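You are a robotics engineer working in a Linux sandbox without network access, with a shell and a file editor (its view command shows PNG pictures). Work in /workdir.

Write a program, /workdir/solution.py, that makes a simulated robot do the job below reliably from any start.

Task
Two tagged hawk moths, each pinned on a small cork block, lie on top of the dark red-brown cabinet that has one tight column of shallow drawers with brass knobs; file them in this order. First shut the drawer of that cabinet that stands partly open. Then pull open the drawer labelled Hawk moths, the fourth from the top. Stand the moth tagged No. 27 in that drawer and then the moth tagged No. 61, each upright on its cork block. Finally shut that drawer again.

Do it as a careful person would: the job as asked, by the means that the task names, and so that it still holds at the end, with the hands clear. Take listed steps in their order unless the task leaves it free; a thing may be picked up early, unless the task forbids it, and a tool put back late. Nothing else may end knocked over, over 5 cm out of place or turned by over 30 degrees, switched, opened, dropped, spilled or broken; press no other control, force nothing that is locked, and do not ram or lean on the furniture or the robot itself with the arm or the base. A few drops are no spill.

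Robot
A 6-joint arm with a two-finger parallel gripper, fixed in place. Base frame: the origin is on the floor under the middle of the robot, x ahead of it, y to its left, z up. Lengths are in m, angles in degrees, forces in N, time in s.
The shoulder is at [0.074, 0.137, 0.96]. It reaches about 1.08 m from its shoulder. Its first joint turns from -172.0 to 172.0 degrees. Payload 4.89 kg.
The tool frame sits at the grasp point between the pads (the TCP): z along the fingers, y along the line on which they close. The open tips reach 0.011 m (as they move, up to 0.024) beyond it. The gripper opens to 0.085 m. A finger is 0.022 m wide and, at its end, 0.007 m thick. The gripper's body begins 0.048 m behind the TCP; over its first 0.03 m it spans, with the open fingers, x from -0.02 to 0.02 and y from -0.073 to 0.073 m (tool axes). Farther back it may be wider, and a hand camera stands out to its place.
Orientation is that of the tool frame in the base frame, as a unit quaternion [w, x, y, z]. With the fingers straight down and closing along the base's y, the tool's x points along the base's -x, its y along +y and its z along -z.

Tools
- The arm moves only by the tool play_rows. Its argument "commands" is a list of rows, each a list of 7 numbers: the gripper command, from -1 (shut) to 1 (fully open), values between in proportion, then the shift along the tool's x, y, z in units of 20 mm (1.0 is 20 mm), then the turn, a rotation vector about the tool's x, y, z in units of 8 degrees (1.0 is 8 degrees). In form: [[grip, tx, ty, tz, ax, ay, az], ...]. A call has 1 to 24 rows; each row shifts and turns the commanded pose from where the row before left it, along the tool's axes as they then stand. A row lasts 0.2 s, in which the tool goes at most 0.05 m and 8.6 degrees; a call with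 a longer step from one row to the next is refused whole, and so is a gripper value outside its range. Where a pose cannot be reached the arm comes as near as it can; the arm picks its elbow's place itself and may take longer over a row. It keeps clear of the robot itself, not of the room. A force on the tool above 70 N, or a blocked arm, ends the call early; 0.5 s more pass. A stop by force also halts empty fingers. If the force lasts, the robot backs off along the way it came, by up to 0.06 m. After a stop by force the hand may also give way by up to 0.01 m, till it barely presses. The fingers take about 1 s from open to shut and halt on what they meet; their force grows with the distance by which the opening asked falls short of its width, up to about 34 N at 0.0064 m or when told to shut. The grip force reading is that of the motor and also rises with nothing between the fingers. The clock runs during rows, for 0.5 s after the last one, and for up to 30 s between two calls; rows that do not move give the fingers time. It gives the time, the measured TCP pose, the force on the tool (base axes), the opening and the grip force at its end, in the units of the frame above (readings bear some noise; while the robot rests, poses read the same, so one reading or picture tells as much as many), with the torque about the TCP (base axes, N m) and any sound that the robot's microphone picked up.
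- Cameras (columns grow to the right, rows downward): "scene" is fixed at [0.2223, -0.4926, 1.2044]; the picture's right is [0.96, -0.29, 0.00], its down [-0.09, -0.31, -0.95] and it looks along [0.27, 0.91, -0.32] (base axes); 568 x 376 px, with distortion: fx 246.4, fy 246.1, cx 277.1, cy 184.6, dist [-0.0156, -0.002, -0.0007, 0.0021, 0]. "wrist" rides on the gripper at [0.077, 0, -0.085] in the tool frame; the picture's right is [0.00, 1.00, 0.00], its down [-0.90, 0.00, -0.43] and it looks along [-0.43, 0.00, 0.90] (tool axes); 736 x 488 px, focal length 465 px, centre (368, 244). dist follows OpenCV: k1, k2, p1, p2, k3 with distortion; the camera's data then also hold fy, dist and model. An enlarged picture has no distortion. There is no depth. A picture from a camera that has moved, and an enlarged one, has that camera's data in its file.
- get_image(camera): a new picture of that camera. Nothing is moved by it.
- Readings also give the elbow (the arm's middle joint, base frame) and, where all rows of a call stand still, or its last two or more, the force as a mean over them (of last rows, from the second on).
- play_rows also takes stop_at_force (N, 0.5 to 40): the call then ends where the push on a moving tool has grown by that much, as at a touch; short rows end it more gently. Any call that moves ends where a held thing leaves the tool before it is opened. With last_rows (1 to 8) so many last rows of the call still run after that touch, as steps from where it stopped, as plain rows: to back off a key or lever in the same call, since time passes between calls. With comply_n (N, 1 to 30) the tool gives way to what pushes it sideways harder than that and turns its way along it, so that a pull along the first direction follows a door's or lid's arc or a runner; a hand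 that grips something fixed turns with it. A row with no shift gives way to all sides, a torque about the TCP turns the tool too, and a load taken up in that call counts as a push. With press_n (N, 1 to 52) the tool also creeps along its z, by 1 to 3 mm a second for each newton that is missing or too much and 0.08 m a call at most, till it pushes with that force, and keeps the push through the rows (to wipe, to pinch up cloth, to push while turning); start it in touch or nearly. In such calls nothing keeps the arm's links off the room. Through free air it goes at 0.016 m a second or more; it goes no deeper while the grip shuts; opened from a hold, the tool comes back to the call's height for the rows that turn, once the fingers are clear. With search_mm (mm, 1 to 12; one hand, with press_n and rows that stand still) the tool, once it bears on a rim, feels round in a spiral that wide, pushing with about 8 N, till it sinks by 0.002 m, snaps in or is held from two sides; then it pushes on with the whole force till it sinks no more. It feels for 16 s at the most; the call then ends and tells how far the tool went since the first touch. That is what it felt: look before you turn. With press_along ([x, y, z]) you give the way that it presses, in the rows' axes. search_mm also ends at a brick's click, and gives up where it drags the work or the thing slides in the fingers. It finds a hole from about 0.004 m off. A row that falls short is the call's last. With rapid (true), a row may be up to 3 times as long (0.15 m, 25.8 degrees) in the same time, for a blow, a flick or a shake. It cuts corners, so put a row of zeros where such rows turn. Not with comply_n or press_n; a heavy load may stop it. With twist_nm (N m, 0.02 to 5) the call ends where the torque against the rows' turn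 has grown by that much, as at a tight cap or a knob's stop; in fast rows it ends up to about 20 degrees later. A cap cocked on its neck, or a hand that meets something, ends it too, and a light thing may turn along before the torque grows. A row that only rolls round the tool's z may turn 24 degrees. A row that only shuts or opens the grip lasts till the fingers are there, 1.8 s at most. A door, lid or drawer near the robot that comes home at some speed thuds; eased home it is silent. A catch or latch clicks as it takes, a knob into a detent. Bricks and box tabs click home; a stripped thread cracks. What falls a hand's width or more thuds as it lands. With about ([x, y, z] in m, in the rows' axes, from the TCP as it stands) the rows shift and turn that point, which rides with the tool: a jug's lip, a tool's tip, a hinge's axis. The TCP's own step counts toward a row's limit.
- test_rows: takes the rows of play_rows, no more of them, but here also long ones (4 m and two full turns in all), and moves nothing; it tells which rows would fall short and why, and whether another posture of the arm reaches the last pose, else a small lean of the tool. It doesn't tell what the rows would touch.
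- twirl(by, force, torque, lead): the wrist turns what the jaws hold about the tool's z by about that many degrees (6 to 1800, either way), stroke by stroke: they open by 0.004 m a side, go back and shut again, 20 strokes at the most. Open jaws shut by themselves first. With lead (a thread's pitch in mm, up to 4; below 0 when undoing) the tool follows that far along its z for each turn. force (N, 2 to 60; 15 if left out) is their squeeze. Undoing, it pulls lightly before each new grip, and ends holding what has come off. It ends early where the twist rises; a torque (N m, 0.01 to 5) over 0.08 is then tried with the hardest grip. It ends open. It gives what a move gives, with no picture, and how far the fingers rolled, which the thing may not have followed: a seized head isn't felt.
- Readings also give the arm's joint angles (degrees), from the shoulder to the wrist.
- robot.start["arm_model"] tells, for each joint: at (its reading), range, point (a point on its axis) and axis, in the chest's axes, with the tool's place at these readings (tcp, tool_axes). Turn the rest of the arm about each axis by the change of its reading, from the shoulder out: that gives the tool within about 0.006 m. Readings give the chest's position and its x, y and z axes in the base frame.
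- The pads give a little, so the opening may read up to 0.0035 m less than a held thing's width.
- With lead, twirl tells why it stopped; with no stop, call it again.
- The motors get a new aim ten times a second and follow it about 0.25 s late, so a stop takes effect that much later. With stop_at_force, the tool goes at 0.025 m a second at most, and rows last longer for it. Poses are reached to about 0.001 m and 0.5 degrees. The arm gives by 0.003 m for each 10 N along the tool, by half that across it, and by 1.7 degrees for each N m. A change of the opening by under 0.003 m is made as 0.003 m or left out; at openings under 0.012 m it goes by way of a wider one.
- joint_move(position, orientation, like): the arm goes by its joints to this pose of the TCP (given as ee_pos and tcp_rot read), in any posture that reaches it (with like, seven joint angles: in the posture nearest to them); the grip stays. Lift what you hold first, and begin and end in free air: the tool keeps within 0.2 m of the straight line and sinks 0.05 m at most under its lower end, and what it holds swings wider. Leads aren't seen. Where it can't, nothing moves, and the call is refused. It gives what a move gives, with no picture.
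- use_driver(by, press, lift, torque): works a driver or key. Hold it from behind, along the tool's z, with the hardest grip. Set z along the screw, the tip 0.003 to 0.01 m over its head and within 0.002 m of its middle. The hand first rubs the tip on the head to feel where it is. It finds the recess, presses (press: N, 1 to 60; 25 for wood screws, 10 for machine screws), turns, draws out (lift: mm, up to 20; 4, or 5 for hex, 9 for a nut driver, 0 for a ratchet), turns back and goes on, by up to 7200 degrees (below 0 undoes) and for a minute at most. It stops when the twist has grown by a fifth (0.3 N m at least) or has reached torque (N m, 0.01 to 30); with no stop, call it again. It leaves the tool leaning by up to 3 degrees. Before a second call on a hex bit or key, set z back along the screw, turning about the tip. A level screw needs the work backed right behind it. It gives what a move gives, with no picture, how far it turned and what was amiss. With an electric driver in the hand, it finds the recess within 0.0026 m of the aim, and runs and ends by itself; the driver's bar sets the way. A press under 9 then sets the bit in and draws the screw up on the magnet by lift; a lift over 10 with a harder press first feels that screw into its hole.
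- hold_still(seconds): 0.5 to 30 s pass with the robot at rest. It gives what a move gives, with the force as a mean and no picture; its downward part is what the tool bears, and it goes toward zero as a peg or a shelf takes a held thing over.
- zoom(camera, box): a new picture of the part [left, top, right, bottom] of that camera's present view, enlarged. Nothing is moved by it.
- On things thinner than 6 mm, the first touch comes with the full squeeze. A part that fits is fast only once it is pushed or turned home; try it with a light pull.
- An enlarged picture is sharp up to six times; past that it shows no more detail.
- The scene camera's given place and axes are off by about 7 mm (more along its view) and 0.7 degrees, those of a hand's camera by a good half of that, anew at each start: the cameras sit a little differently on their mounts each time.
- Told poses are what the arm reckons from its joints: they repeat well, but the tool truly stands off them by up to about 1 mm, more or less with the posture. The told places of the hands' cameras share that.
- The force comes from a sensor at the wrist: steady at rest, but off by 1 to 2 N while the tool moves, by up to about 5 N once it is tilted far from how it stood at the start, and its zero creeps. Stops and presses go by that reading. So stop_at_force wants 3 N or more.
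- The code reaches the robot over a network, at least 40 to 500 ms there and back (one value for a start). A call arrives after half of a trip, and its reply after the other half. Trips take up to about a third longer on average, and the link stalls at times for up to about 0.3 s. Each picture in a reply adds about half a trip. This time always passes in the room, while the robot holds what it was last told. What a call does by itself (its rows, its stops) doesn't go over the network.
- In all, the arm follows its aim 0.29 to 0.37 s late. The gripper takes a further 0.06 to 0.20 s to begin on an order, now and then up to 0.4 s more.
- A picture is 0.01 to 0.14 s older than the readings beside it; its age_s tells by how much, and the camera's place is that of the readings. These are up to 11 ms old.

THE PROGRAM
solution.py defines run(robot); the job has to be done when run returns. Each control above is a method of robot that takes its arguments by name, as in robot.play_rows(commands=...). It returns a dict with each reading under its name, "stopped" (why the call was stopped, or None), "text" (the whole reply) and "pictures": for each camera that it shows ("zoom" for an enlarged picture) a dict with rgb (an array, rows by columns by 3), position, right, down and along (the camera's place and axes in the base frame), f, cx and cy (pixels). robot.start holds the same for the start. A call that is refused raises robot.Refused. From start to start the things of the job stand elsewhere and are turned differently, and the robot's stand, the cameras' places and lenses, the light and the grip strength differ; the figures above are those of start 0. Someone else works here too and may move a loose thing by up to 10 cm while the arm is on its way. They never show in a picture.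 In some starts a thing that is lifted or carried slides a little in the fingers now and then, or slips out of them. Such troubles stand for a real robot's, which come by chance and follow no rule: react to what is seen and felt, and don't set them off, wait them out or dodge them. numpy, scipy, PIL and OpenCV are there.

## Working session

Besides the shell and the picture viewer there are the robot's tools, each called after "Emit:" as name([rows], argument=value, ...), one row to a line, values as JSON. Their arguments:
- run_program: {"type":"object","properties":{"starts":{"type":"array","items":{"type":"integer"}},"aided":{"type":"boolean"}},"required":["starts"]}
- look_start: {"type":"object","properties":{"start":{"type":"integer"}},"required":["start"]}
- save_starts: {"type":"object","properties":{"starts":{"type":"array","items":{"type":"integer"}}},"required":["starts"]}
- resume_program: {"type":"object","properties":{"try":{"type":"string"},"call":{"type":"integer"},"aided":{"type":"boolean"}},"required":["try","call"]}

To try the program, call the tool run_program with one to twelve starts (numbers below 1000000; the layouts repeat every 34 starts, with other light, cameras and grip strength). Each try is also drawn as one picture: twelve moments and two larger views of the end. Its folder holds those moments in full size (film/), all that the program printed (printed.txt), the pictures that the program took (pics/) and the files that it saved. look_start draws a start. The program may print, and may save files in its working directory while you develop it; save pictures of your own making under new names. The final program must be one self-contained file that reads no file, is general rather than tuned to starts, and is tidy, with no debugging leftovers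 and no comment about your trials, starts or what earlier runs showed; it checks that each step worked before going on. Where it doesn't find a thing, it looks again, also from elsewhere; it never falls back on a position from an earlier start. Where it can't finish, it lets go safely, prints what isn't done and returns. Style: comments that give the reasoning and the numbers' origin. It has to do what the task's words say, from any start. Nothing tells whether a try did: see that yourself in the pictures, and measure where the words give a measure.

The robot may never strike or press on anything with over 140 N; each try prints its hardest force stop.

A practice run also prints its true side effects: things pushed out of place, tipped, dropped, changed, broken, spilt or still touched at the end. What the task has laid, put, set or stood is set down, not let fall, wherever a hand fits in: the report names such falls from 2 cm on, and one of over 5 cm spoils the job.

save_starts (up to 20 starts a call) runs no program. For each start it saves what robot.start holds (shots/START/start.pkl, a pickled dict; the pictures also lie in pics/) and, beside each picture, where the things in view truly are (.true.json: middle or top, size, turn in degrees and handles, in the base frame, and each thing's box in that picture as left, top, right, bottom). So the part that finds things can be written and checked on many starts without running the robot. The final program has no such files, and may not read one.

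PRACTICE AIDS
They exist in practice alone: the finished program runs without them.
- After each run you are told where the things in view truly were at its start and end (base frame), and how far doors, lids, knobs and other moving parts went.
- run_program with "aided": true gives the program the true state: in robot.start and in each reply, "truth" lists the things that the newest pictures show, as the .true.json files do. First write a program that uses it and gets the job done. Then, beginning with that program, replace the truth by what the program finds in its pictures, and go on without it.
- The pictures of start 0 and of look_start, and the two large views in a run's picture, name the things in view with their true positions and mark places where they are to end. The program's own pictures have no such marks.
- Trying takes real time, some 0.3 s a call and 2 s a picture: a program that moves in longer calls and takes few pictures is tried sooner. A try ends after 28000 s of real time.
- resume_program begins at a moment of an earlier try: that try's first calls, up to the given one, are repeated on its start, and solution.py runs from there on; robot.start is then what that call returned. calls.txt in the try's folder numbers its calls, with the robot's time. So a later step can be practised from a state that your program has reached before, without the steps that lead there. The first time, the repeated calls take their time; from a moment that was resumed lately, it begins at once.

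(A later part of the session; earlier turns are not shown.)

```bash
cd /workdir; cat dev/src/g_job.py
```

```text
# ---------------------------------------------------------------- the job

OPEN = TRAVEL - 0.011       # pulled out this far, a drawer is just short of its stop
AJAR = 0.0025               # the pictures tell a drawer's opening to about 0.001 m
KNOB_GAP = 0.046            # 0.012 m to spare on each side of a knob
FILING_Z = DRAWER_Z[HAWK_MOTHS] - FLOOR_DROP
FILING_FLOOR = "floor", HAWK_MOTHS
ROUNDS = 10                 # tries at filing one moth


def points_over(area, z):
    """A grid over an area (x0, x1, y0, y1)."""
    return np.array([(x, y, z) for x in np.linspace(*area[:2], 4) for y in np.linspace(*area[2:], 4)])


class Job:
    """The steps of the job, and what has been seen so far."""

    def __init__(self, robot):
        self.robot, self.arm = robot, Arm(robot)
        self.body = self.arm.body
        self.placing, self.mount = None, np.zeros(6)
        self.label_views = []
        self.openings = np.zeros(len(DRAWER_Z))
        self.waiting = list(TAG_ORDER)      # tags of the moths still to be filed
        self.last_seen = {}                 # their blocks, by tag
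        self.setbacks = 0                   # with the moth that is being filed
        self.collection = []                # the specimens that belong in the open drawer

    def obstacles(self, blocks=None):
        """What to keep clear of; with blocks given, these stand in for the loose things."""
        things = cabinet_obstacles(self.openings)
        if self.openings[HAWK_MOTHS] > AJAR:
            things["collection"] = box(-INSIDE_X, INSIDE_X, FRONT_Y, FRONT_Y + self.openings[HAWK_MOTHS],
                                       FILING_Z, FILING_Z + PIN_Z)
        if blocks is not None:
            del things["loose things"]
            things.pop("collection", None)
            things.update({("block", i): block_obstacle(block) for i, block in enumerate(blocks)})
        return things

    def approach(self, pos, rot, gap):
        """Bring the hand to a pose in free air, with the fingers that far apart."""
        self.arm.set_gap(gap)
        if not self.arm.go(self.body.joints(pos, rot), self.obstacles()):
            raise Trouble("the arm does not get through")
        self.arm.settle(pos, rot)

    # ------------------------------------------------------------ looking

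    def picture(self):
        self.arm.rest()
        return self._view(self.robot.get_image(camera="wrist")["pictures"]["wrist"])

    def _view(self, picture):
        view = View(picture, self.body.axes @ self.arm.pose()[1])
        return view.place(self.body.origin, self.body.axes, self.mount)

    def enlarged(self, view, points):
        """A sharper picture of the points in the present view; it is sharp up to six times."""
        size = np.array(view.rgb.shape[1::-1])
        pixels = view.project(points)
        span = size * np.clip(np.max(np.ptp(pixels, axis=0) / size), 1 / 6, 1)
        corner = np.clip((pixels.min(axis=0) + pixels.max(axis=0) - span) / 2, 0, size - span)
        part = [int(v) for v in (*corner, *(corner + span))]
        return self._view(self.robot.zoom(camera="wrist", box=part)["pictures"]["zoom"])

    def look(self, points, eyes, costs, roll=None, obstacles=None):
        """A picture of the points from the best eye in reach, or None."""
        obstacles = obstacles or self.obstacles()
        joints = plan_view(self.arm, obstacles, points, eyes, costs, roll) if len(eyes) else None
        if joints is None or not self.arm.go(joints, obstacles):
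            return None
        self.arm.set_gap(FULL_GAP)
        return self.picture()

    def look_from(self, eye, points, roll=None, obstacles=None):
        """A picture of the points from as near to the eye as the arm can come, or None."""
        eyes = eye + np.column_stack(combinations(*3 * [np.arange(-0.14, 0.15, 0.07)]))
        eyes = eyes[in_line_of_sight(eyes, points.mean(axis=0)[None], {"chamber": FURNITURE["chamber"]})]
        return self.look(points, eyes, 4 * np.linalg.norm(eyes - eye, axis=1), roll, obstacles)

    # ------------------------------------------------------------ the cabinet

    def find_cabinet(self):
        """Look around with the arm drawn in, where the hand is above all furniture."""
        for bend, aside in ((97, 0), (109, -12), (87, 12)):     # 52, 40 and 62 degrees below the level
            # Turned to the left, the upper arm has the mast behind it and cannot lean back as far.
            for base, shoulder in ((-45, -18), (0, -18), (45, -12), (-75, -18)):
                if self.arm.go(np.array([base + aside, shoulder, 85.0 - shoulder, bend, 90, 0]), {}):
                    view = self.picture()
                    placing = find_cabinet(view)
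                    if placing is not None and self.study_fronts(view, placing):
                        return
        raise Trouble("the cabinet is not to be seen")

    def study_fronts(self, first_view, placing):
        """Fix the cabinet's frame from three nearer views; False if they do not bear it out."""
        self.placing, self.label_views = placing, [first_view]
        self.body.origin, self.body.axes = frame_of(placing)
        # As yet any drawer may be out, and the cabinet may be 0.03 m from where it seems.
        obstacles = {name: thing + [0, 0, 0, 0.02, 0.02, 0, 0] for name, thing in FURNITURE.items()}
        obstacles["drawers"] = box(-0.30, 0.30, FRONT_Y, TRAVEL + 0.03, 0, TOP_Z)
        column = np.vstack([LABELS[[0, 6]], LABELS[2] + 0.15 * OUT])
        points = np.vstack([column - 0.05 * ALONG, column + 0.05 * ALONG])
        # From above the drawers' reach, with the hand rolled three ways.
        for eye, roll in (((-0.03, 0.40, 1.02), 0), ((0.08, 0.44, 1.02), -80), ((-0.08, 0.26, 1.03), 80)):
            view = self.look_from(np.array(eye), points, roll, obstacles)
            if view is not None:
                self.label_views.append(view)
        if len(self.label_views) > 2 and self.recalibrate(0.025) and self.recalibrate(0.008):
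            self.note_openings(self.label_views[1:])
            return True
        self.body.origin, self.body.axes, self.mount = np.zeros(3), np.eye(3), np.zeros(6)
        return False

    def recalibrate(self, doubt):
        """Fit the cabinet's frame to all views of the labels; False if too few labels show."""
        result = calibrate(self.label_views, self.placing, self.mount, doubt)
        if result is not None:
            self.placing, self.mount = result
            self.body.origin, self.body.axes = frame_of(self.placing)
        return result is not None

    def note_openings(self, views):
        """Take the drawers' openings from their labels; gives the drawers that were seen."""
        seen = {}
        for view in views:
            for index, (out, _) in read_fronts(view, 0.008).items():
                seen.setdefault(index, []).append(out)
        for index, outs in seen.items():
            self.openings[index] = np.median(outs) if np.median(outs) > AJAR else 0.0
        DEV.note("openings", {int(k): round(1000 * float(np.median(v)), 1) for k, v in seen.items() if k < 4 or abs(np.median(v)) > 0.002})
        return seen

    def check_drawer(self, index):
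        """See how far out a drawer is, after moving it."""
        label = LABELS[index] + self.openings[index] * OUT
        column = np.vstack([label, LABELS[[0, index]]])
        points = np.vstack([column - 0.05 * ALONG, column + 0.05 * ALONG])
        for offset in ((-0.12, 0.26, 0.20), (-0.04, 0.20, 0.32), (-0.22, 0.24, 0.28)):
            view = self.look_from(label + offset, points)
            if view is not None and index in self.note_openings([view]):
                self.label_views.append(view)
                return
        raise Trouble(f"the label of drawer {index + 1} is not to be seen")

    def shut_drawer(self, index):
        """Ease a drawer home with the finger tips, harder only if it needs it."""
        arm = self.arm
        for force in (12, 22, 38, 38):      # a stop may be set at up to 40 N
            if self.openings[index] == 0:
                return
            stroke = plan_push(arm, index, self.openings, (self.openings[index], 0))
            if stroke is None:
                raise Trouble(f"drawer {index + 1} is out of reach")
            touch, back = stroke.pos + self.openings[index] * OUT, -0.05 * stroke.rot[:, 2]
            self.approach(touch + back, stroke.rot, 0)
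            arm.line(touch + 0.008 * OUT, stroke.rot)
            # The aim lies past home, so that the push ends by force.
            arm.line(stroke.pos - 0.008 * OUT, stop_at_force=force)
            self.openings[index] = max((arm.pose()[0] - stroke.pos) @ OUT, 0)
            DEV.note("pushed", index, round((arm.pose()[0] - stroke.pos) @ OUT, 4), arm.force().round(1))
            arm.shift(back)
            self.check_drawer(index)
        if self.openings[index]:
            raise Trouble(f"drawer {index + 1} does not go home")

    def shut_open_drawers(self):
        # From the top down, as an open drawer hides those under it.
        for _ in DRAWER_Z:
            if self.openings.any():
                self.shut_drawer(int(np.flatnonzero(self.openings)[0]))
        self.recalibrate(0.008)
        DEV.frame(self)

    def open_drawer(self):
        """Pull by the knob in short strokes, taking hold again if it slips."""
        arm, index = self.arm, HAWK_MOTHS
        for _ in range(4):
            stroke = plan_pull(arm, index, self.openings, (self.openings[index], OPEN), KNOB_GAP)
            if stroke is None:
                raise Trouble("the knob is out of reach")
            knob, back = stroke.pos + self.openings[index] * OUT, -0.05 * stroke.rot[:, 2]
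            self.approach(knob + back, stroke.rot, KNOB_GAP)
            arm.line(knob, stop_at_force=5)
            arm.rest()
            unloaded = arm.force()
            arm.set_gap(0)
            while abs(arm.gap() - 2 * KNOB_RADIUS) < 0.005 and self.openings[index] < OPEN - 0.002:
                # Give way to most of any side load: the arm yields 0.15 mm a newton.
                aside = 0.0001 * (arm.force() - unloaded) * [1, 0, 1]
                stopped = arm.shift(min(OPEN - self.openings[index], 0.085) * OUT + aside, stop_at_force=35)
                self.openings[index] = max((arm.aimed_pose()[0] - stroke.pos) @ OUT, 0)
                DEV.note("pull", round(self.openings[index], 3), stopped, (arm.force() - unloaded).round(1), arm.gap())
                if stopped:
                    break
            arm.set_gap(KNOB_GAP)
            arm.shift(back)
            self.check_drawer(index)
            if self.openings[index] > OPEN - 0.02:
                return
        raise Trouble("the Hawk moths drawer does not come out")

    # ------------------------------------------------------------ the moths

    def drawer_area(self):
        """Where the middle of a specimen can be in the open drawer, and be seen."""
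        return -INSIDE_X + 0.018, INSIDE_X - 0.018, 0.005, INSIDE_Y + self.openings[HAWK_MOTHS] - 0.02

    def look_into_drawer(self, wanted):
        """The pink specimens in the drawer and the others, once so many show or all views are tried."""
        area, pink, others = self.drawer_area(), [], []
        # From 0.52 m up, the whole drawer fits into the picture.
        for eye in ((-0.03, 0.19, 0.52), (0.08, 0.26, 0.55), (-0.14, 0.24, 0.55)):
            view = self.look_from(eye + FILING_Z * UP, points_over(area, FILING_Z))
            if view is not None:
                for known, seen in zip((pink, others), specimens_in_drawer(view, area, FILING_Z)):
                    known += [block for block in seen if not among(block, pink + others)]
                if len(pink + others) >= wanted:
                    break
        DEV.blocks("drawer", self, pink + others)
        return pink, others

    def survey_drawer(self):
        """Note the specimens that are there already, so as to keep clear of them."""
        self.collection = sum(self.look_into_drawer(1), [])

    def strays_in_drawer(self):
        """Pink specimens in the drawer beyond those that belong there."""
        pink, others = self.look_into_drawer(len(self.collection))
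        if len(pink + others) == len(self.collection):
            self.collection = pink + others         # some may have been moved
        return [block for block in pink if not among(block, self.collection)]

    def find_moths(self):
        """The blocks of all moths that wait: on the cabinet, or dropped into the drawer."""
        # The chamber hides much, so the parts of the top around it are looked at one by one.
        left, front = (-0.30, -0.12, -0.42, 0), (-0.28, 0.18, -0.12, 0)
        right, back = (0, 0.30, -0.14, 0), (-0.28, -0.04, -0.46, -0.28)
        found = []
        for area, offset in ((left, (-0.04, 0.06, 0.38)), (front, (0, 0.08, 0.33)), (None, None),
                             (right, (-0.06, 0.10, 0.30)), (back, (-0.12, 0.08, 0.32)),
                             (left, (-0.10, 0.15, 0.32)), (front, (-0.10, 0.14, 0.36))):
            if area is None:
                seen = self.strays_in_drawer()
            else:
                points = points_over(area, TOP_Z)
                view = self.look_from(points.mean(axis=0) + offset, points)
                seen = [] if view is None else moths_on_top(view)
            found += [block for block in seen if not among(block, found)]
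            if len(found) == len(self.waiting):
                DEV.blocks("moths", self, found)
                return found
        raise Trouble(f"upright moths found: {len(found)}, looked for: {len(self.waiting)}")

    def read(self, block, others):
        """The number on a block's tag, or None if no view of it tells."""
        tag = tag_corners(block)
        eyes = eyes_around(tag.mean(axis=0), [0.18, 0.24, 0.30, 0.38], np.arange(0, 360, 15), np.arange(20, 81, 10))
        ways = eyes - tag.mean(axis=0)
        facing = unit(ways) @ -block_axes(block)[:, 1]
        # A tag seen within 9 degrees of edge on is too flat to read.
        usable = (facing > 0.15) & in_line_of_sight(eyes, tag, self.obstacles(others))
        # Near and square on is best; low views are a little awkward.
        costs = 0.6 * np.linalg.norm(ways, axis=1) / np.clip(facing, 0.01, 0.6) + 0.3 * (1 - unit(ways)[:, 2])
        around = block.foot + points_over((-0.035, 0.035, -0.035, 0.035), BLOCK[2] / 2)
        for _ in range(2):
            view = self.look(around, eyes[usable], costs[usable])
            number = None if view is None else read_tag(self.enlarged(view, around), block)
            DEV.note("tag", number, view is not None)
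            if number or view is None:
                return number
            usable &= np.linalg.norm(eyes - view.eye, axis=1) > 0.1
        return None

    def tell_apart(self, blocks):
        """The blocks by tag, or None.  Of two moths, one known is enough."""
        if len(blocks) == 1:
            return {self.waiting[0]: blocks[0]}
        orders = [dict(zip(self.waiting, order)) for order in (blocks, blocks[::-1])]
        # One that stands just as it was last seen is the same one.
        for order in orders:
            if any(among(order[tag], [old], 0.008) and abs(wrap(order[tag].yaw - old.yaw)) < 6
                   for tag, old in self.last_seen.items()):
                return order
        numbers = [self.read(blocks[0], blocks[1:]), self.read(blocks[1], blocks[:1])]
        fitting = [order for order in orders
                   if all(number is None or order[number] is block for number, block in zip(numbers, blocks))]
        return fitting[0] if len(fitting) == 1 else None

    def plan(self, block, others, onto_top):
        """How to bring a block to a free spot in the drawer or, tag outward, on the top."""
        obstacles = self.obstacles(others + self.collection)
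        if onto_top:
            support, z, yaws = "cabinet", TOP_Z, np.arange(120, 241, 30.0)
            xs, ys = np.arange(-0.24, 0.2, 0.02), np.arange(-0.2, -0.055, 0.01)
        else:
            support, z, yaws = FILING_FLOOR, FILING_Z, np.arange(0, 360, 30.0)
            xs, ys = np.arange(-0.22, 0.221, 0.02), np.arange(0.03, self.drawer_area()[3], 0.005)
        # Best like the rest of the collection, with the tag to the front; else square.
        spots = free_spots(xs, ys, z, yaws, 0.3 * (yaws != 180) + 0.3 * (yaws % 90 != 0), obstacles, support)
        # A moth carried out over the others could fall on them; spots at the back need no such way.
        spots[:, 4] += 8 * np.maximum(spots[:, 1] - 0.05, 0)

        def vary(costs):
            """After a setback, the next plan should not be the very same."""
            return costs + 0.15 * self.setbacks * self.arm.random.random(len(costs))

        transfer = plan_transfer(self.body, block, "cabinet" if block.foot[2] == TOP_Z else FILING_FLOOR,
                                 spots, support, obstacles, vary)
        if transfer is None:
            raise Trouble("the moth cannot be reached or has no free spot")
        return transfer

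    def holds(self, grasp):
        """The pads give, so the opening reads up to 0.0035 m less than the block's width."""
        return grasp.width - 0.0045 < self.arm.gap() < grasp.widest + 0.002

    def pick_up(self, block, grasp):
        """Shut the fingers on the block, after a last look that it is still there."""
        arm = self.arm
        self.approach(grasp.pos + back_off(grasp.rot), grasp.rot, grasp.gap)
        now = still_there(self.picture(), block)
        if now is None:
            raise Trouble("the moth is not where it was")
        DEV.note("before", ((now.foot - block.foot)[:2] * 1000).round(1), round(wrap(now.yaw - block.yaw), 1))
        # This view is exact across the fingers, where it counts, and less so along them.
        place = grasp.pos + grasp.rot[:, 1] * dot(now.foot - block.foot, grasp.rot[:, 1])
        arm.line(place, stop_at_force=4)
        if np.linalg.norm(arm.pose()[0] - place) < 0.004:       # else a finger has come down on something
            # This gives the full force, yet fingers that lose the block do not shut on the moth.
            arm.set_gap(grasp.width - 0.008)
            DEV.note("grasp", arm.gap(), arm.reading["grip_force"], arm.force().round(0))
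            if self.holds(grasp):
                return
        self.let_go(grasp)
        raise Trouble("the fingers did not get round the block")

    def lower(self, grasp, level):
        """Bring the block down by feel, to where the TCP should be at that level.

        False if it comes to bear higher up than a slide in the fingers could explain."""
        for force in (4, 7):        # an early stop may be no more than the sensor's noise
            if self.holds(grasp) and self.arm.pose()[0][2] > level[2] + 0.003:
                self.arm.line(level - 0.005 * UP, stop_at_force=force)
                DEV.note("down", round(1000 * (self.arm.pose()[0] - level)[2], 1), self.arm.gap())
        return self.arm.pose()[0][2] < level[2] + BLOCK[2]

    def let_go(self, grasp):
        """Open the fingers as far as there is room for, and draw them off the moth."""
        self.arm.set_gap(grasp.gap)
        pos, rot = self.arm.aimed_pose()
        for away in (back_off(rot), 0.04 * UP):
            joints = self.body.joints(*straight(pos, rot, pos + away, rot))
            clearance = self.body.clearance(joints, grasp.gap, self.obstacles([]), ("cabinet", FILING_FLOOR))
            if clearance.min() > min(clearance[0], 0.003) - 0.003:
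                self.arm.shift(away, speed=0.08)
                return

    def move_moth(self, block, others, onto_top=False):
        """Pick a specimen up and stand it on a free spot."""
        arm = self.arm
        grasp, positions, rots, end = self.plan(block, others, onto_top)
        DEV.note("plan", "lean %.0f sk %.0f" % (np.degrees(np.arccos(min(1, -grasp.rot[2, 2]))), grasp.skew), grasp.width, "end", end[:2].round(3))
        self.pick_up(block, grasp)
        stopped = arm.follow(positions, rots)
        DEV.note("carried", stopped and stopped[:45], arm.gap(), arm.pose()[0].round(3) if stopped else "")
        stands = not stopped and self.lower(grasp, end)
        if not self.holds(grasp):
            self.let_go(grasp)
            raise Trouble("the moth slipped out of the fingers")
        if not stands:
            # Take it back the way it came rather than let it fall.
            pos, rot = arm.pose()
            nearest = np.argmin(np.linalg.norm(positions - pos, axis=1) + angle_between(rots, rot) / 300)
            arm.line(positions[nearest], rots[nearest])
            arm.follow(positions[nearest::-1], rots[nearest::-1])
            self.lower(grasp, grasp.pos)
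            self.let_go(grasp)
            self.strays_in_drawer()         # notes anew where the drawer's specimens are
            raise Trouble("something is in the moth's way")
        self.let_go(grasp)

    def try_to_file(self, tag):
        """Begin with a fresh look, since moths get moved and may slip; end with one as a check."""
        blocks = self.find_moths()
        self.last_seen = self.tell_apart(blocks) or {}
        if not self.last_seen:
            self.move_moth(blocks[0], blocks[1:], onto_top=True)
            raise Trouble("a moth had to be turned to show its tag")
        block = self.last_seen[tag]
        # One that has slipped into the drawer is set down anew, if that can be done at all.
        if block.foot[2] == TOP_Z or self.setbacks < ROUNDS - 4:
            self.move_moth(block, [other for other in blocks if other is not block])
        del self.last_seen[tag]
        # Only an upright moth shows its outline at the wings' height.
        pink, _ = self.look_into_drawer(len(self.collection) + 1)
        new = [seen for seen in pink if not among(seen, self.collection)]
        if not new:
            raise Trouble("the moth does not stand in the drawer")
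        self.collection.append(new[0])
        self.waiting.remove(tag)

    def file_moth(self, tag):
        self.setbacks = 0
        while tag in self.waiting:
            try:
                self.try_to_file(tag)
            except Trouble as trouble:
                self.setbacks += 1
                if self.setbacks == ROUNDS:
                    raise
                print(f"No. {tag}: {trouble}; looking again.")

    def check_contents(self):
        """A specimen that has fallen over could be crushed as the drawer shuts."""
        if sum(map(len, self.look_into_drawer(len(self.collection)))) < len(self.collection):
            raise Trouble("not all specimens stand upright in the drawer")


def run(robot):
    job = Job(robot)
    steps = [("find the cabinet", job.find_cabinet),
             ("shut the drawer that stands open", job.shut_open_drawers),
             ("open the Hawk moths drawer", job.open_drawer),
             ("see what is in it", job.survey_drawer),
             *[(f"file No. {tag}", partial(job.file_moth, tag)) for tag in TAG_ORDER],
             ("see that all stand upright", job.check_contents),
             ("shut the Hawk moths drawer", partial(job.shut_drawer, HAWK_MOTHS))]
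    for number, (_, step) in enumerate(steps):
        try:
            step()
        except (Trouble, robot.Refused) as trouble:
            print(f"Stopped: {trouble}.  Not done: {'; '.join(name for name, _ in steps[number:])}.")
            return
    print("Both moths are filed and the drawers are shut.")
```

```bash
cd /workdir; cut -c1-200 runs/016_start104/notes.txt | head -60; echo; grep -h "^openings" runs/0{09,10,11,12,13,15,16}_*/notes.txt | head -200 | cut -c1-90 | awk '{printf "%s | ", $0; if (NR%2==0) print ""}' | sed 's/openings //g'
```

```text
SPY [] ['follow', 'go', 'find_cabinet', 'run'] 9 [ 0.442 -0.193  1.183] [ 0.3 -0.3  0.1] [-45.0, -18.2, 0.0, 103.1, 97.1, 90.0, 0.0] 
  view 0 find_cabinet t 4.8 [ 0.38 -0.13  1.25]
SPY [] ['follow', 'go', 'look', 'look_from'] 13 [0.017 0.306 0.974] [-0.8  0.2  0.3] [-31.3, 33.6, 0.0, 79.3, 132.9, 103.1, 32.2] 
SPY [] ['set_gap', 'look', 'look_from', 'study_fronts'] 1 [0.017 0.306 0.974] [-0.5  0.   0.8] [-31.3, 33.6, 0.0, 79.4, 133.1, 103.0, 32.1] 
  view 1 study_fronts t 13.4 [-0.03  0.4   1.02]
SPY [] ['follow', 'go', 'look', 'look_from'] 8 [0.147 0.357 0.979] [-0.7 -0.2  0.3] [-17.0, 58.1, 0.0, 39.5, 108.0, 133.6, 5.2] 
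SPY [] ['set_gap', 'look', 'look_from', 'study_fronts'] 1 [0.147 0.357 0.979] [-1.  -0.7  0.2] [-17.0, 58.1, 0.0, 39.6, 108.1, 133.6, 5.2] 
  view 2 study_fronts t 20.7 [0.08 0.44 1.02]
SPY ['0.0'] ['follow', 'go', 'look', 'look_from'] 23 [-0.026  0.172  1.022] [ 0.6  0.5 -0.1] [-55.8, 34.1, 0.0, 96.9, 185.2, 53.9, 73.7] 
SPY ['0.0'] ['follow', 'go', 'look', 'look_from'] 2 [-0.026  0.171  0.982] [ 0.3  0.6 -0.2] [-55.8, 37.8, 0.0, 97.9, 190.1, 53.9, 73.7] 
SPY ['0.0'] ['set_gap', 'look', 'look_from', 'study_fronts'] 1 [-0.026  0.171  0.982] [0.2 1.3 0. ] [-55.8, 37.8, 0.0, 97.9, 190.0, 53.9, 73.7] 
  view 3 study_fronts t 33.3 [-0.08  0.26  1.03]
openings {2: 120.2, 1: 0.3, 0: 0.3}
SPY ['0.0'] ['set_gap', 'approach', 'shut_drawer', 'shut_open_drawers'] 1 [-0.02   0.191  0.982] [0.2 0.6 0. ] [-55.8, 37.8, 0.0, 97.9, 190.0, 53.9, 73.7] 
SPY ['0.0'] ['follow', 'go', 'approach', 'shut_drawer'] 11 [-0.069  0.176  0.72 ] [-0.1 -0.4  0. ] [-37.9, 80.5, 0.0, 78.6, 236.8, 126.3, 97.1] 
SPY ['0.0'] ['follow', 'line', 'shut_drawer', 'shut_open_drawers'] 2 [-0.056  0.135  0.711] [-1.   0.2  0.3] [-40.1, 83.4, 0.0, 71.2, 232.6, 124.5, 96.9] 
SPY ['0.0'] ['follow', 'line', 'shut_drawer', 'shut_open_drawers'] 6 [-0.056  0.009  0.712] [-0.5  1.6  1. ] [-48.1, 89.0, 0.0, 53.8, 221.9, 116.6, 95.1] stopped in row 6: the force on the tool change
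pushed 2 0.0014 [-0.5  1.6  1. ]
SPY ['0.0'] ['follow', 'line', 'shift', 'shut_drawer'] 3 [-0.069  0.056  0.72 ] [-0.4 -0.5  0.4] [-46.3, 84.4, 0.0, 65.1, 228.3, 118.3, 95.5] 
SPY ['0.0'] ['follow', 'go', 'look', 'look_from'] 7 [0.048 0.151 0.843] [-0.2  0.2 -0.4] [-44.4, 66.4, 0.0, 79.6, 221.8, 88.3, 128.1] 
SPY ['0.0'] ['set_gap', 'look', 'look_from', 'check_drawer'] 1 [0.047 0.15  0.843] [-0.2  0.3 -0.3] [-44.4, 66.4, 0.0, 79.6, 221.8, 88.2, 128.1] 
  view 4 check_drawer t 63.5 [0.04 0.24 0.9 ]
openings {0: 3.4, 1: 1.7, 2: 1.2, 3: 1.0}
SPY ['0.0'] ['set_gap', 'approach', 'shut_drawer', 'shut_open_drawers'] 1 [0.047 0.15  0.843] [-0.2  0.  -0.4] [-44.4, 66.4, 0.0, 79.6, 221.8, 88.2, 128.1] 
SPY ['0.0'] ['follow', 'go', 'approach', 'shut_drawer'] 10 [-0.05   0.058  0.838] [ 0.1 -0.6 -0.2] [-40.7, 82.9, 0.0, 51.5, 224.0, 139.1, 90.3] 
SPY ['0.0'] ['follow', 'line', 'settle', 'approach'] 1 [-0.05   0.058  0.84 ] [ 0.  -0.5 -0.4] [-40.7, 82.6, 0.0, 51.6, 223.9, 139.2, 90.3] 
SPY ['0.0'] ['follow', 'line', 'settle', 'approach'] 1 [-0.05   0.058  0.839] [ 0.1  0.  -0.2] [-40.6, 83.5, 0.0, 50.2, 224.1, 139.8, 89.8] 
SPY ['0.0'] ['follow', 'line', 'shut_drawer', 'shut_open_drawers'] 2 [-0.05   0.016  0.838] [-0.1 -0.3 -0.1] [-43.1, 86.6, 0.0, 42.7, 219.6, 137.3, 89.8] 
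SPY ['-0.0'] ['follow', 'line', 'shut_drawer', 'shut_open_drawers'] 1 [-0.05   0.007  0.839] [ 0.1  1.3 -0.8] [-43.6, 87.2, 0.0, 41.0, 218.6, 136.7, 89.8] stopped in row 1: the force on the tool chang
pushed 0 0.0021 [ 0.1  1.3 -0.8]
SPY ['-0.0'] ['follow', 'line', 'shift', 'shut_drawer'] 3 [-0.05   0.057  0.839] [-0.7 -0.6  0. ] [-40.7, 83.4, 0.0, 50.2, 224.1, 139.6, 89.8] 
SPY ['-0.0'] ['follow', 'go', 'look', 'look_from'] 11 [0.045 0.158 0.965] [-0.3 -0.2 -0.7] [-44.2, 49.8, 0.0, 85.6, 205.3, 87.9, 130.3] 
SPY ['-0.0'] ['set_gap', 'look', 'look_from', 'check_drawer'] 1 [0.045 0.158 0.965] [-0.2  0.1 -0.4] [-44.3, 49.8, 0.0, 85.6, 205.3, 87.9, 130.2] 
  view 5 check_drawer t 92.0 [0.04 0.24 1.04]
openings {0: 1.5, 1: 1.1, 2: 0.8, 3: 0.6}
frame [0.7309, -0.65616, -0.05951] [-0.00324, -0.00144, 0.00623, 0.32518, -0.39937, -0.03442]
SPY ['-0.0'] ['set_gap', 'approach', 'open_drawer', 'run'] 1 [0.045 0.157 0.965] [-0.2 -0.1 -0.5] [-44.3, 49.8, 0.0, 85.6, 205.3, 87.9, 130.2] 
SPY ['-0.0'] ['follow', 'go', 'approach', 'open_drawer'] 19 [-0.001  0.048  0.681] [-0.7  0.5  0.6] [-41.9, 78.7, 0.0, 54.4, 171.4, 124.7, 35.3] 
SPY ['-0.0'] ['follow', 'line', 'open_drawer', 'run'] 3 [-0.001  0.01   0.65 ] [-1.1  0.7  0. ] [-44.0, 85.6, 0.0, 44.1, 169.1, 123.4, 33.5] 
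SPY ['-0.0'] ['set_gap', 'open_drawer', 'run', 'run'] 1 [-0.001  0.011  0.65 ] [-0.9  0.   0.4] [-44.0, 85.6, 0.0, 44.1, 169.1, 123.4, 33.5] 
SPY ['-0.0'] ['follow', 'line', 'shift', 'open_drawer'] 4 [-0.001  0.094  0.649] [-0.4 -4.9  0.5] [-39.4, 79.3, 0.0, 59.2, 175.6, 126.3, 37.9] 
pull 0.085 None [ 0.8 -5.3  0.3] 0.0216
SPY ['-0.0'] ['follow', 'line', 'shift', 'open_drawer'] 4 [-0.001  0.179  0.649] [-0.9 -4.8  0.3] [-34.1, 74.9, 0.0, 70.0, 178.6, 129.3, 43.4] 
pull 0.17 None [ 0.3 -5.2  0.1] 0.0216
SPY [] ['follow', 'line', 'shift', 'open_drawer'] 4 [-0.001  0.264  0.65 ] [ 0.2 -4.4  0.7] [-28.1, 71.5, 0.0, 78.1, 178.9, 132.5, 50.1] 
pull 0.255 None [ 1.4 -4.8  0.5] 0.0216
SPY [] ['follow', 'line', 'shift', 'open_drawer'] 4 [-0.001  0.344  0.65 ] [ 1.3 -5.   1.1] [-22.1, 69.0, 0.0, 83.5, 176.6, 135.2, 57.7] 
pull 0.335 None [ 2.5 -5.4  0.9] 0.0216
SPY [] ['set_gap', 'open_drawer', 'run', 'run'] 1 [-0.001  0.346  0.65 ] [-0.7 -0.4  0.6] [-21.9, 68.9, 0.0, 83.7, 176.5, 135.2, 57.9] 
SPY [] ['follow', 'line', 'shift', 'open_drawer'] 3 [-0.001  0.384  0.682] [-0.9  0.2 -0.1] [-18.8, 64.0, 0.0, 87.6, 172.6, 136.4, 61.9] 
SPY [] ['follow', 'go', 'look', 'look_from'] 6 [0.064 0.466 0.848] [-0.7  0.3  0.2] [-12.2, 48.4, 0.0, 87.7, 163.0, 133.1, 53.0] 
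SPY [] ['set_gap', 'look', 'look_from', 'check_drawer'] 1 [0.064 0.466 0.848] [-1.2  0.2 -0.2] [-12.2, 48.4, 0.0, 87.7, 163.1, 133.1, 53.0] 
  view 6 check_drawer t 142.5 [0.04 0.57 0.84]
openings {3: 332.3, 2: -1.8, 1: -4.8}
SPY [] ['follow', 'go', 'look', 'look_from'] 20 [-0.056  0.181  1.093] [ 0.1  0.5 -0.2] [-53.8, 25.9, 0.0, 74.8, 121.9, 70.3, 129.8] 
SPY [] ['set_gap', 'look', 'look_from', 'look_into_drawer'] 1 [-0.056  0.181  1.093] [ 0.   0.3 -0.2] [-53.8, 25.9, 0.0, 74.9, 122.1, 70.3, 129.7] 
  view 7 look_into_drawer t 152.3 [-0.03  0.19  1.2 ]
drawer 10 (223 204 -179) (-82 204 179) (-196 204 179) (132 202 -175) (220 110 174) (20 204 -178) (2 110 174) (114 112 179) (-113 110 -174) (-222 111 -177)

{2: 119.9, 1: -0.2, 0: 0.0} | {0: -0.8, 1: -0.9, 2: -0.6, 3: -0.5} | 
{3: 331.3, 2: -1.2, 1: 0.0} | {1: 1.3, 2: 0.3, 3: 0.2} | 
{2: 119.7, 1: 0.0, 0: 0.2} | {0: -0.8, 1: -0.4, 2: -0.1, 3: -0.2} | 
{3: 332.1, 2: 3.2, 1: 6.4} | {0: 3.9, 1: -0.1, 2: -0.4, 3: -0.2} | 
{2: 120.1, 1: 0.1, 0: 0.0} | {0: -1.2, 1: -0.6, 2: -0.2, 3: -0.3} | 
{3: 332.3, 2: 0.7, 1: 0.3} | {1: 0.4, 2: 0.3, 3: 0.2} | 
{2: 119.5, 1: 0.0, 0: 0.7} | {0: 3.2, 1: 1.3, 2: 0.7, 3: 0.4} | 
{0: 0.1, 1: -0.1, 2: -0.1, 3: -0.2} | {3: 332.7, 2: 7.9, 1: 14.8} | 
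{3: 1.1, 2: 1.9, 1: 3.8} | {2: 119.9, 1: 0.2, 0: 0.2} | 
{0: 2.1, 1: 0.8, 2: 0.5, 3: 0.4} | {3: 331.6, 2: -0.8, 1: -1.1} | 
{2: 120.3, 1: 0.7, 0: 0.8} | {0: 5.0, 1: 2.9, 2: 1.9, 3: 1.4} | 
{0: 1.7, 1: 1.2, 2: 0.9, 3: 0.6} | {3: 334.3, 2: -0.2, 1: -1.5} | 
{0: 5.6, 1: 1.5, 2: 1.0, 3: 0.8} | {2: 120.0, 1: 0.0, 0: -0.3} | 
{0: -1.3, 1: -0.5, 2: -0.5, 3: -0.4} | {3: 331.4, 2: -0.9, 1: -3.0} | 
{0: -1.0, 1: 0.6, 2: 0.6, 3: 0.4} | {2: 120.4, 1: 0.1, 0: -0.4} | 
{3: -0.5, 2: -0.8, 1: -1.2, 0: -3.8} | {8: -2.2, 3: 332.1, 2: -9.1} | 
{3: 0.8, 2: 0.4, 1: -0.8} | {2: 120.2, 1: 0.3, 0: 0.4} | 
{0: 2.1, 1: 1.0, 2: 0.5, 3: 0.4} | {3: 332.2, 2: -0.9, 1: -1.0, 0: 12.0} | 
{1: 2.7, 2: 1.4, 3: 0.9} | {2: 120.2, 1: 0.1, 0: 0.1} | 
{0: -0.6, 1: -0.5, 2: 0.0, 3: -0.0} | {9: -4.1, 3: 332.4, 2: -1.1, 1: -1.5} | 
{3: 0.3, 2: 0.3, 1: 1.1} | {2: 120.0, 1: 0.2, 0: 0.2} | 
{0: -0.5, 1: -0.1, 2: 0.0, 3: -0.2} | {8: 2.6, 3: 333.4, 2: 3.8, 1: 7.3} | 
{3: 0.3, 2: 0.5, 1: 1.4, 0: -18.7} | {2: 120.2, 1: 0.1, 0: -0.1} | 
{0: 1.3, 1: 0.6, 2: 0.8, 3: 0.6} | {3: 333.4, 2: 2.6, 1: 5.7} | 
{3: 0.8, 2: 1.0, 1: 1.3} | {2: 120.3, 1: 0.4, 0: 0.3} | 
{0: 1.5, 1: 1.4, 2: 1.0, 3: 0.8} | {3: 331.4, 2: -1.4, 1: -3.6} | 
{3: 0.7, 2: 0.7, 1: 1.0} | {2: 119.9, 1: -0.0, 0: -0.0} | 
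{3: -0.2, 2: -0.1, 1: -0.2, 0: -0.5} | {3: 332.7, 2: -0.4, 1: -0.6} | 
{3: 0.6, 2: 0.8, 1: 1.2, 0: -44.6} | {2: 120.2, 1: 0.2, 0: 0.0} | 
{0: 2.2, 1: 1.4, 2: 1.3, 3: 1.0} | {3: 332.6, 2: -0.3, 1: -0.2, 0: -12.3} | 
{3: 0.7, 2: 0.7, 1: 1.0, 0: 9.9} | {2: 120.0, 1: 0.1, 0: 0.2} | 
{3: 0.1, 2: -0.2, 1: -0.2, 0: -0.3} | {3: 333.9, 2: 0.8, 1: -0.6, 0: -1.3} | 
{3: 0.4, 2: 0.5, 1: 0.7, 0: 6.3} | {2: 120.0, 1: -0.1, 0: -0.1} | 
{0: 0.4, 1: -0.1, 2: -0.0, 3: 0.1} | {8: 4.5, 3: 333.2, 2: 2.6, 1: 5.5} | 
{1: -0.0, 2: -0.2, 3: -0.1} | {2: 119.9, 1: 0.2, 0: 0.8} | 
{3: 1.0, 2: 1.1, 1: 1.0, 0: 1.5} | {3: 330.6, 2: 11.9, 1: 23.2} | 
{1: -0.9, 2: -0.9, 3: -1.0} | {2: 120.0, 1: 0.2, 0: 0.1} | 
{3: 0.1, 2: 0.3, 1: 0.4, 0: 1.5} | {3: 333.1, 2: 3.0, 1: 6.5} | 
{3: -0.2, 2: -0.3, 1: 0.3, 0: 11.1} | {2: 120.1, 1: 0.2, 0: 0.3} | 
{3: 0.2, 2: 0.4, 1: 0.3, 0: 1.2} | {3: 332.3, 2: -0.9, 1: 0.3} | 
{3: 0.6, 2: 0.5, 1: 1.1, 0: 30.7} | {2: 120.4, 1: -0.3, 0: -0.6} | 
{0: 1.9, 1: 1.5, 2: 1.1, 3: 0.9} | {3: 332.0, 2: -1.9, 1: -4.9} | 
{3: 0.5, 2: 0.2, 1: -1.1} | {2: 120.3, 1: 0.0, 0: -0.5} | 
{3: 0.1, 2: -0.0, 1: 0.1, 0: -0.4} | {9: -2.5, 3: 333.0, 2: -1.2, 1: -3.2} | 
{3: 0.6, 2: 0.5, 1: 0.6} | {2: 120.2, 1: 0.1, 0: -0.1} | 
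{3: 0.5, 2: 0.3, 1: 0.5, 0: 1.0} | {3: 333.2, 2: 4.0, 1: 8.8} | 
{3: 0.6, 2: 0.8, 1: 2.2} | {2: 119.7, 1: 0.2, 0: 0.6} | 
{3: -0.4, 2: -0.4, 1: -0.4, 0: -0.4} | {9: -3.5, 3: 333.2, 2: 0.5, 1: 1.5, 0: 38.8} | 
{3: 0.1, 2: 0.3, 1: 0.3} | {2: 120.2, 1: 0.0, 0: -0.2} | 
{0: -1.0, 1: -0.5, 2: -0.2, 3: 0.1} | {3: 333.7, 2: 0.2, 1: -0.6} | 
{3: 0.7, 2: 0.6, 1: 1.0} | {2: 119.9, 1: -0.1, 0: 0.0} | 
{0: -0.2, 1: 0.0, 2: -0.1, 3: -0.1} | {3: 331.9, 2: -0.8, 1: -0.5} | 
{1: -1.2, 2: -0.9, 3: -0.8} | {2: 119.9, 1: -0.1, 0: -0.1} | 
{0: -2.5, 1: -1.9, 2: -1.4, 3: -1.0} | {3: 333.4, 2: 1.8, 1: 3.4} | 
{1: 0.4, 2: 0.0, 3: -0.0} | {2: 120.0, 1: 0.1, 0: -0.0} | 
{3: 0.0, 2: 0.2, 1: 0.5, 0: 0.3} | {8: 3.5, 3: 332.5, 2: 1.1, 1: 4.3} | 
{3: 0.0, 2: 0.3, 1: 0.4} | {2: 120.0, 1: 0.0, 0: 0.1} | 
{0: -0.5, 1: 0.0, 2: 0.1, 3: -0.0} | {3: 332.4, 2: 1.8, 1: 3.0} | 
{3: -0.2, 2: -0.0, 1: 0.3, 0: 11.1} | {2: 120.0, 1: -0.1, 0: 0.0} | 
{0: 1.4, 1: 0.8, 2: 0.8, 3: 0.7} | {3: 333.1, 2: 1.2, 1: 1.5} | 
{2: 120.2, 1: 0.0, 0: -0.3} | {0: 1.1, 1: 1.0, 2: 1.0, 3: 0.9} | 
{3: 330.8, 2: -3.6, 1: -7.8} | {3: -0.1, 2: -0.5, 1: -1.7} | 
{2: 120.1, 1: 0.1, 0: 0.0} | {3: 0.7, 2: 0.8, 1: 0.9, 0: 1.8} | 
{3: 333.2, 2: 3.3, 1: 7.4} | {3: 0.7, 2: 1.1, 1: 2.8} | 
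{2: 120.0, 1: -0.1, 0: 0.0} | {3: 0.7, 2: 0.7, 1: 1.1, 0: 1.7} | 
{3: 333.8, 2: 1.0, 1: 2.0} | {2: 119.4, 1: 0.1, 0: 0.3} | 
{0: 0.5, 1: -0.2, 2: -0.5, 3: -0.4} | {3: 332.1, 2: 5.0, 1: 9.4} | 
{1: 1.2, 2: 0.2, 3: -0.2} | {2: 120.2, 1: -0.1, 0: -0.2} | 
{3: 0.7, 2: 0.8, 1: 1.1, 0: 1.5} | {9: -5.0, 3: 332.1, 2: -2.6, 1: -6.1} | 
{2: 120.0, 1: -0.0, 0: 0.0} | {3: 0.3, 2: 0.3, 1: 0.5, 0: 1.1} | 
{3: 332.5, 2: 2.2, 1: 4.4} | {2: 120.3, 1: 0.1, 0: -0.2} | 
{0: 3.4, 1: 1.9, 2: 1.5, 3: 1.2} | {0: 2.0, 1: 1.8, 2: 1.3, 3: 1.0} | 
{3: 333.1, 2: -1.5, 1: -2.7} | {1: 0.4, 2: 0.6, 3: 0.4} | 
{2: 119.8, 1: -0.1, 0: 0.2} | {3: 0.4, 2: 0.8, 1: 1.6, 0: 3.5} | 
{3: -0.0, 2: 0.2, 1: 0.3, 0: 0.6} | {3: 333.5, 2: 5.5, 1: 10.6} | 
{3: -0.1, 2: 0.1, 1: 1.1} | {2: 119.6, 1: -0.1, 0: 0.3} | 
{3: 1.0, 2: 1.6, 1: 2.7, 0: 5.3} | {0: 0.5, 1: 0.2, 2: -0.0, 3: -0.2} | 
{9: -3.2, 3: 332.0, 2: 0.5, 1: 2.1} | {3: 0.6, 2: 1.2, 1: 2.2} | 
{2: 120.2, 1: 0.3, 0: 0.3} | {0: 3.4, 1: 1.7, 2: 1.2, 3: 1.0} | 
{0: 1.5, 1: 1.1, 2: 0.8, 3: 0.6} | {3: 332.3, 2: -1.8, 1: -4.8} | 
{2: 119.8, 1: -0.0, 0: 0.1} | {3: 0.5, 2: 1.0, 1: 1.8, 0: 3.6} | 
{3: -0.2, 2: 0.1, 1: 0.2, 0: 0.3} | {8: 4.8, 3: 332.6, 2: 4.4, 1: 7.8} | grep: runs/009_*/notes.txt: No such file or directory
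```

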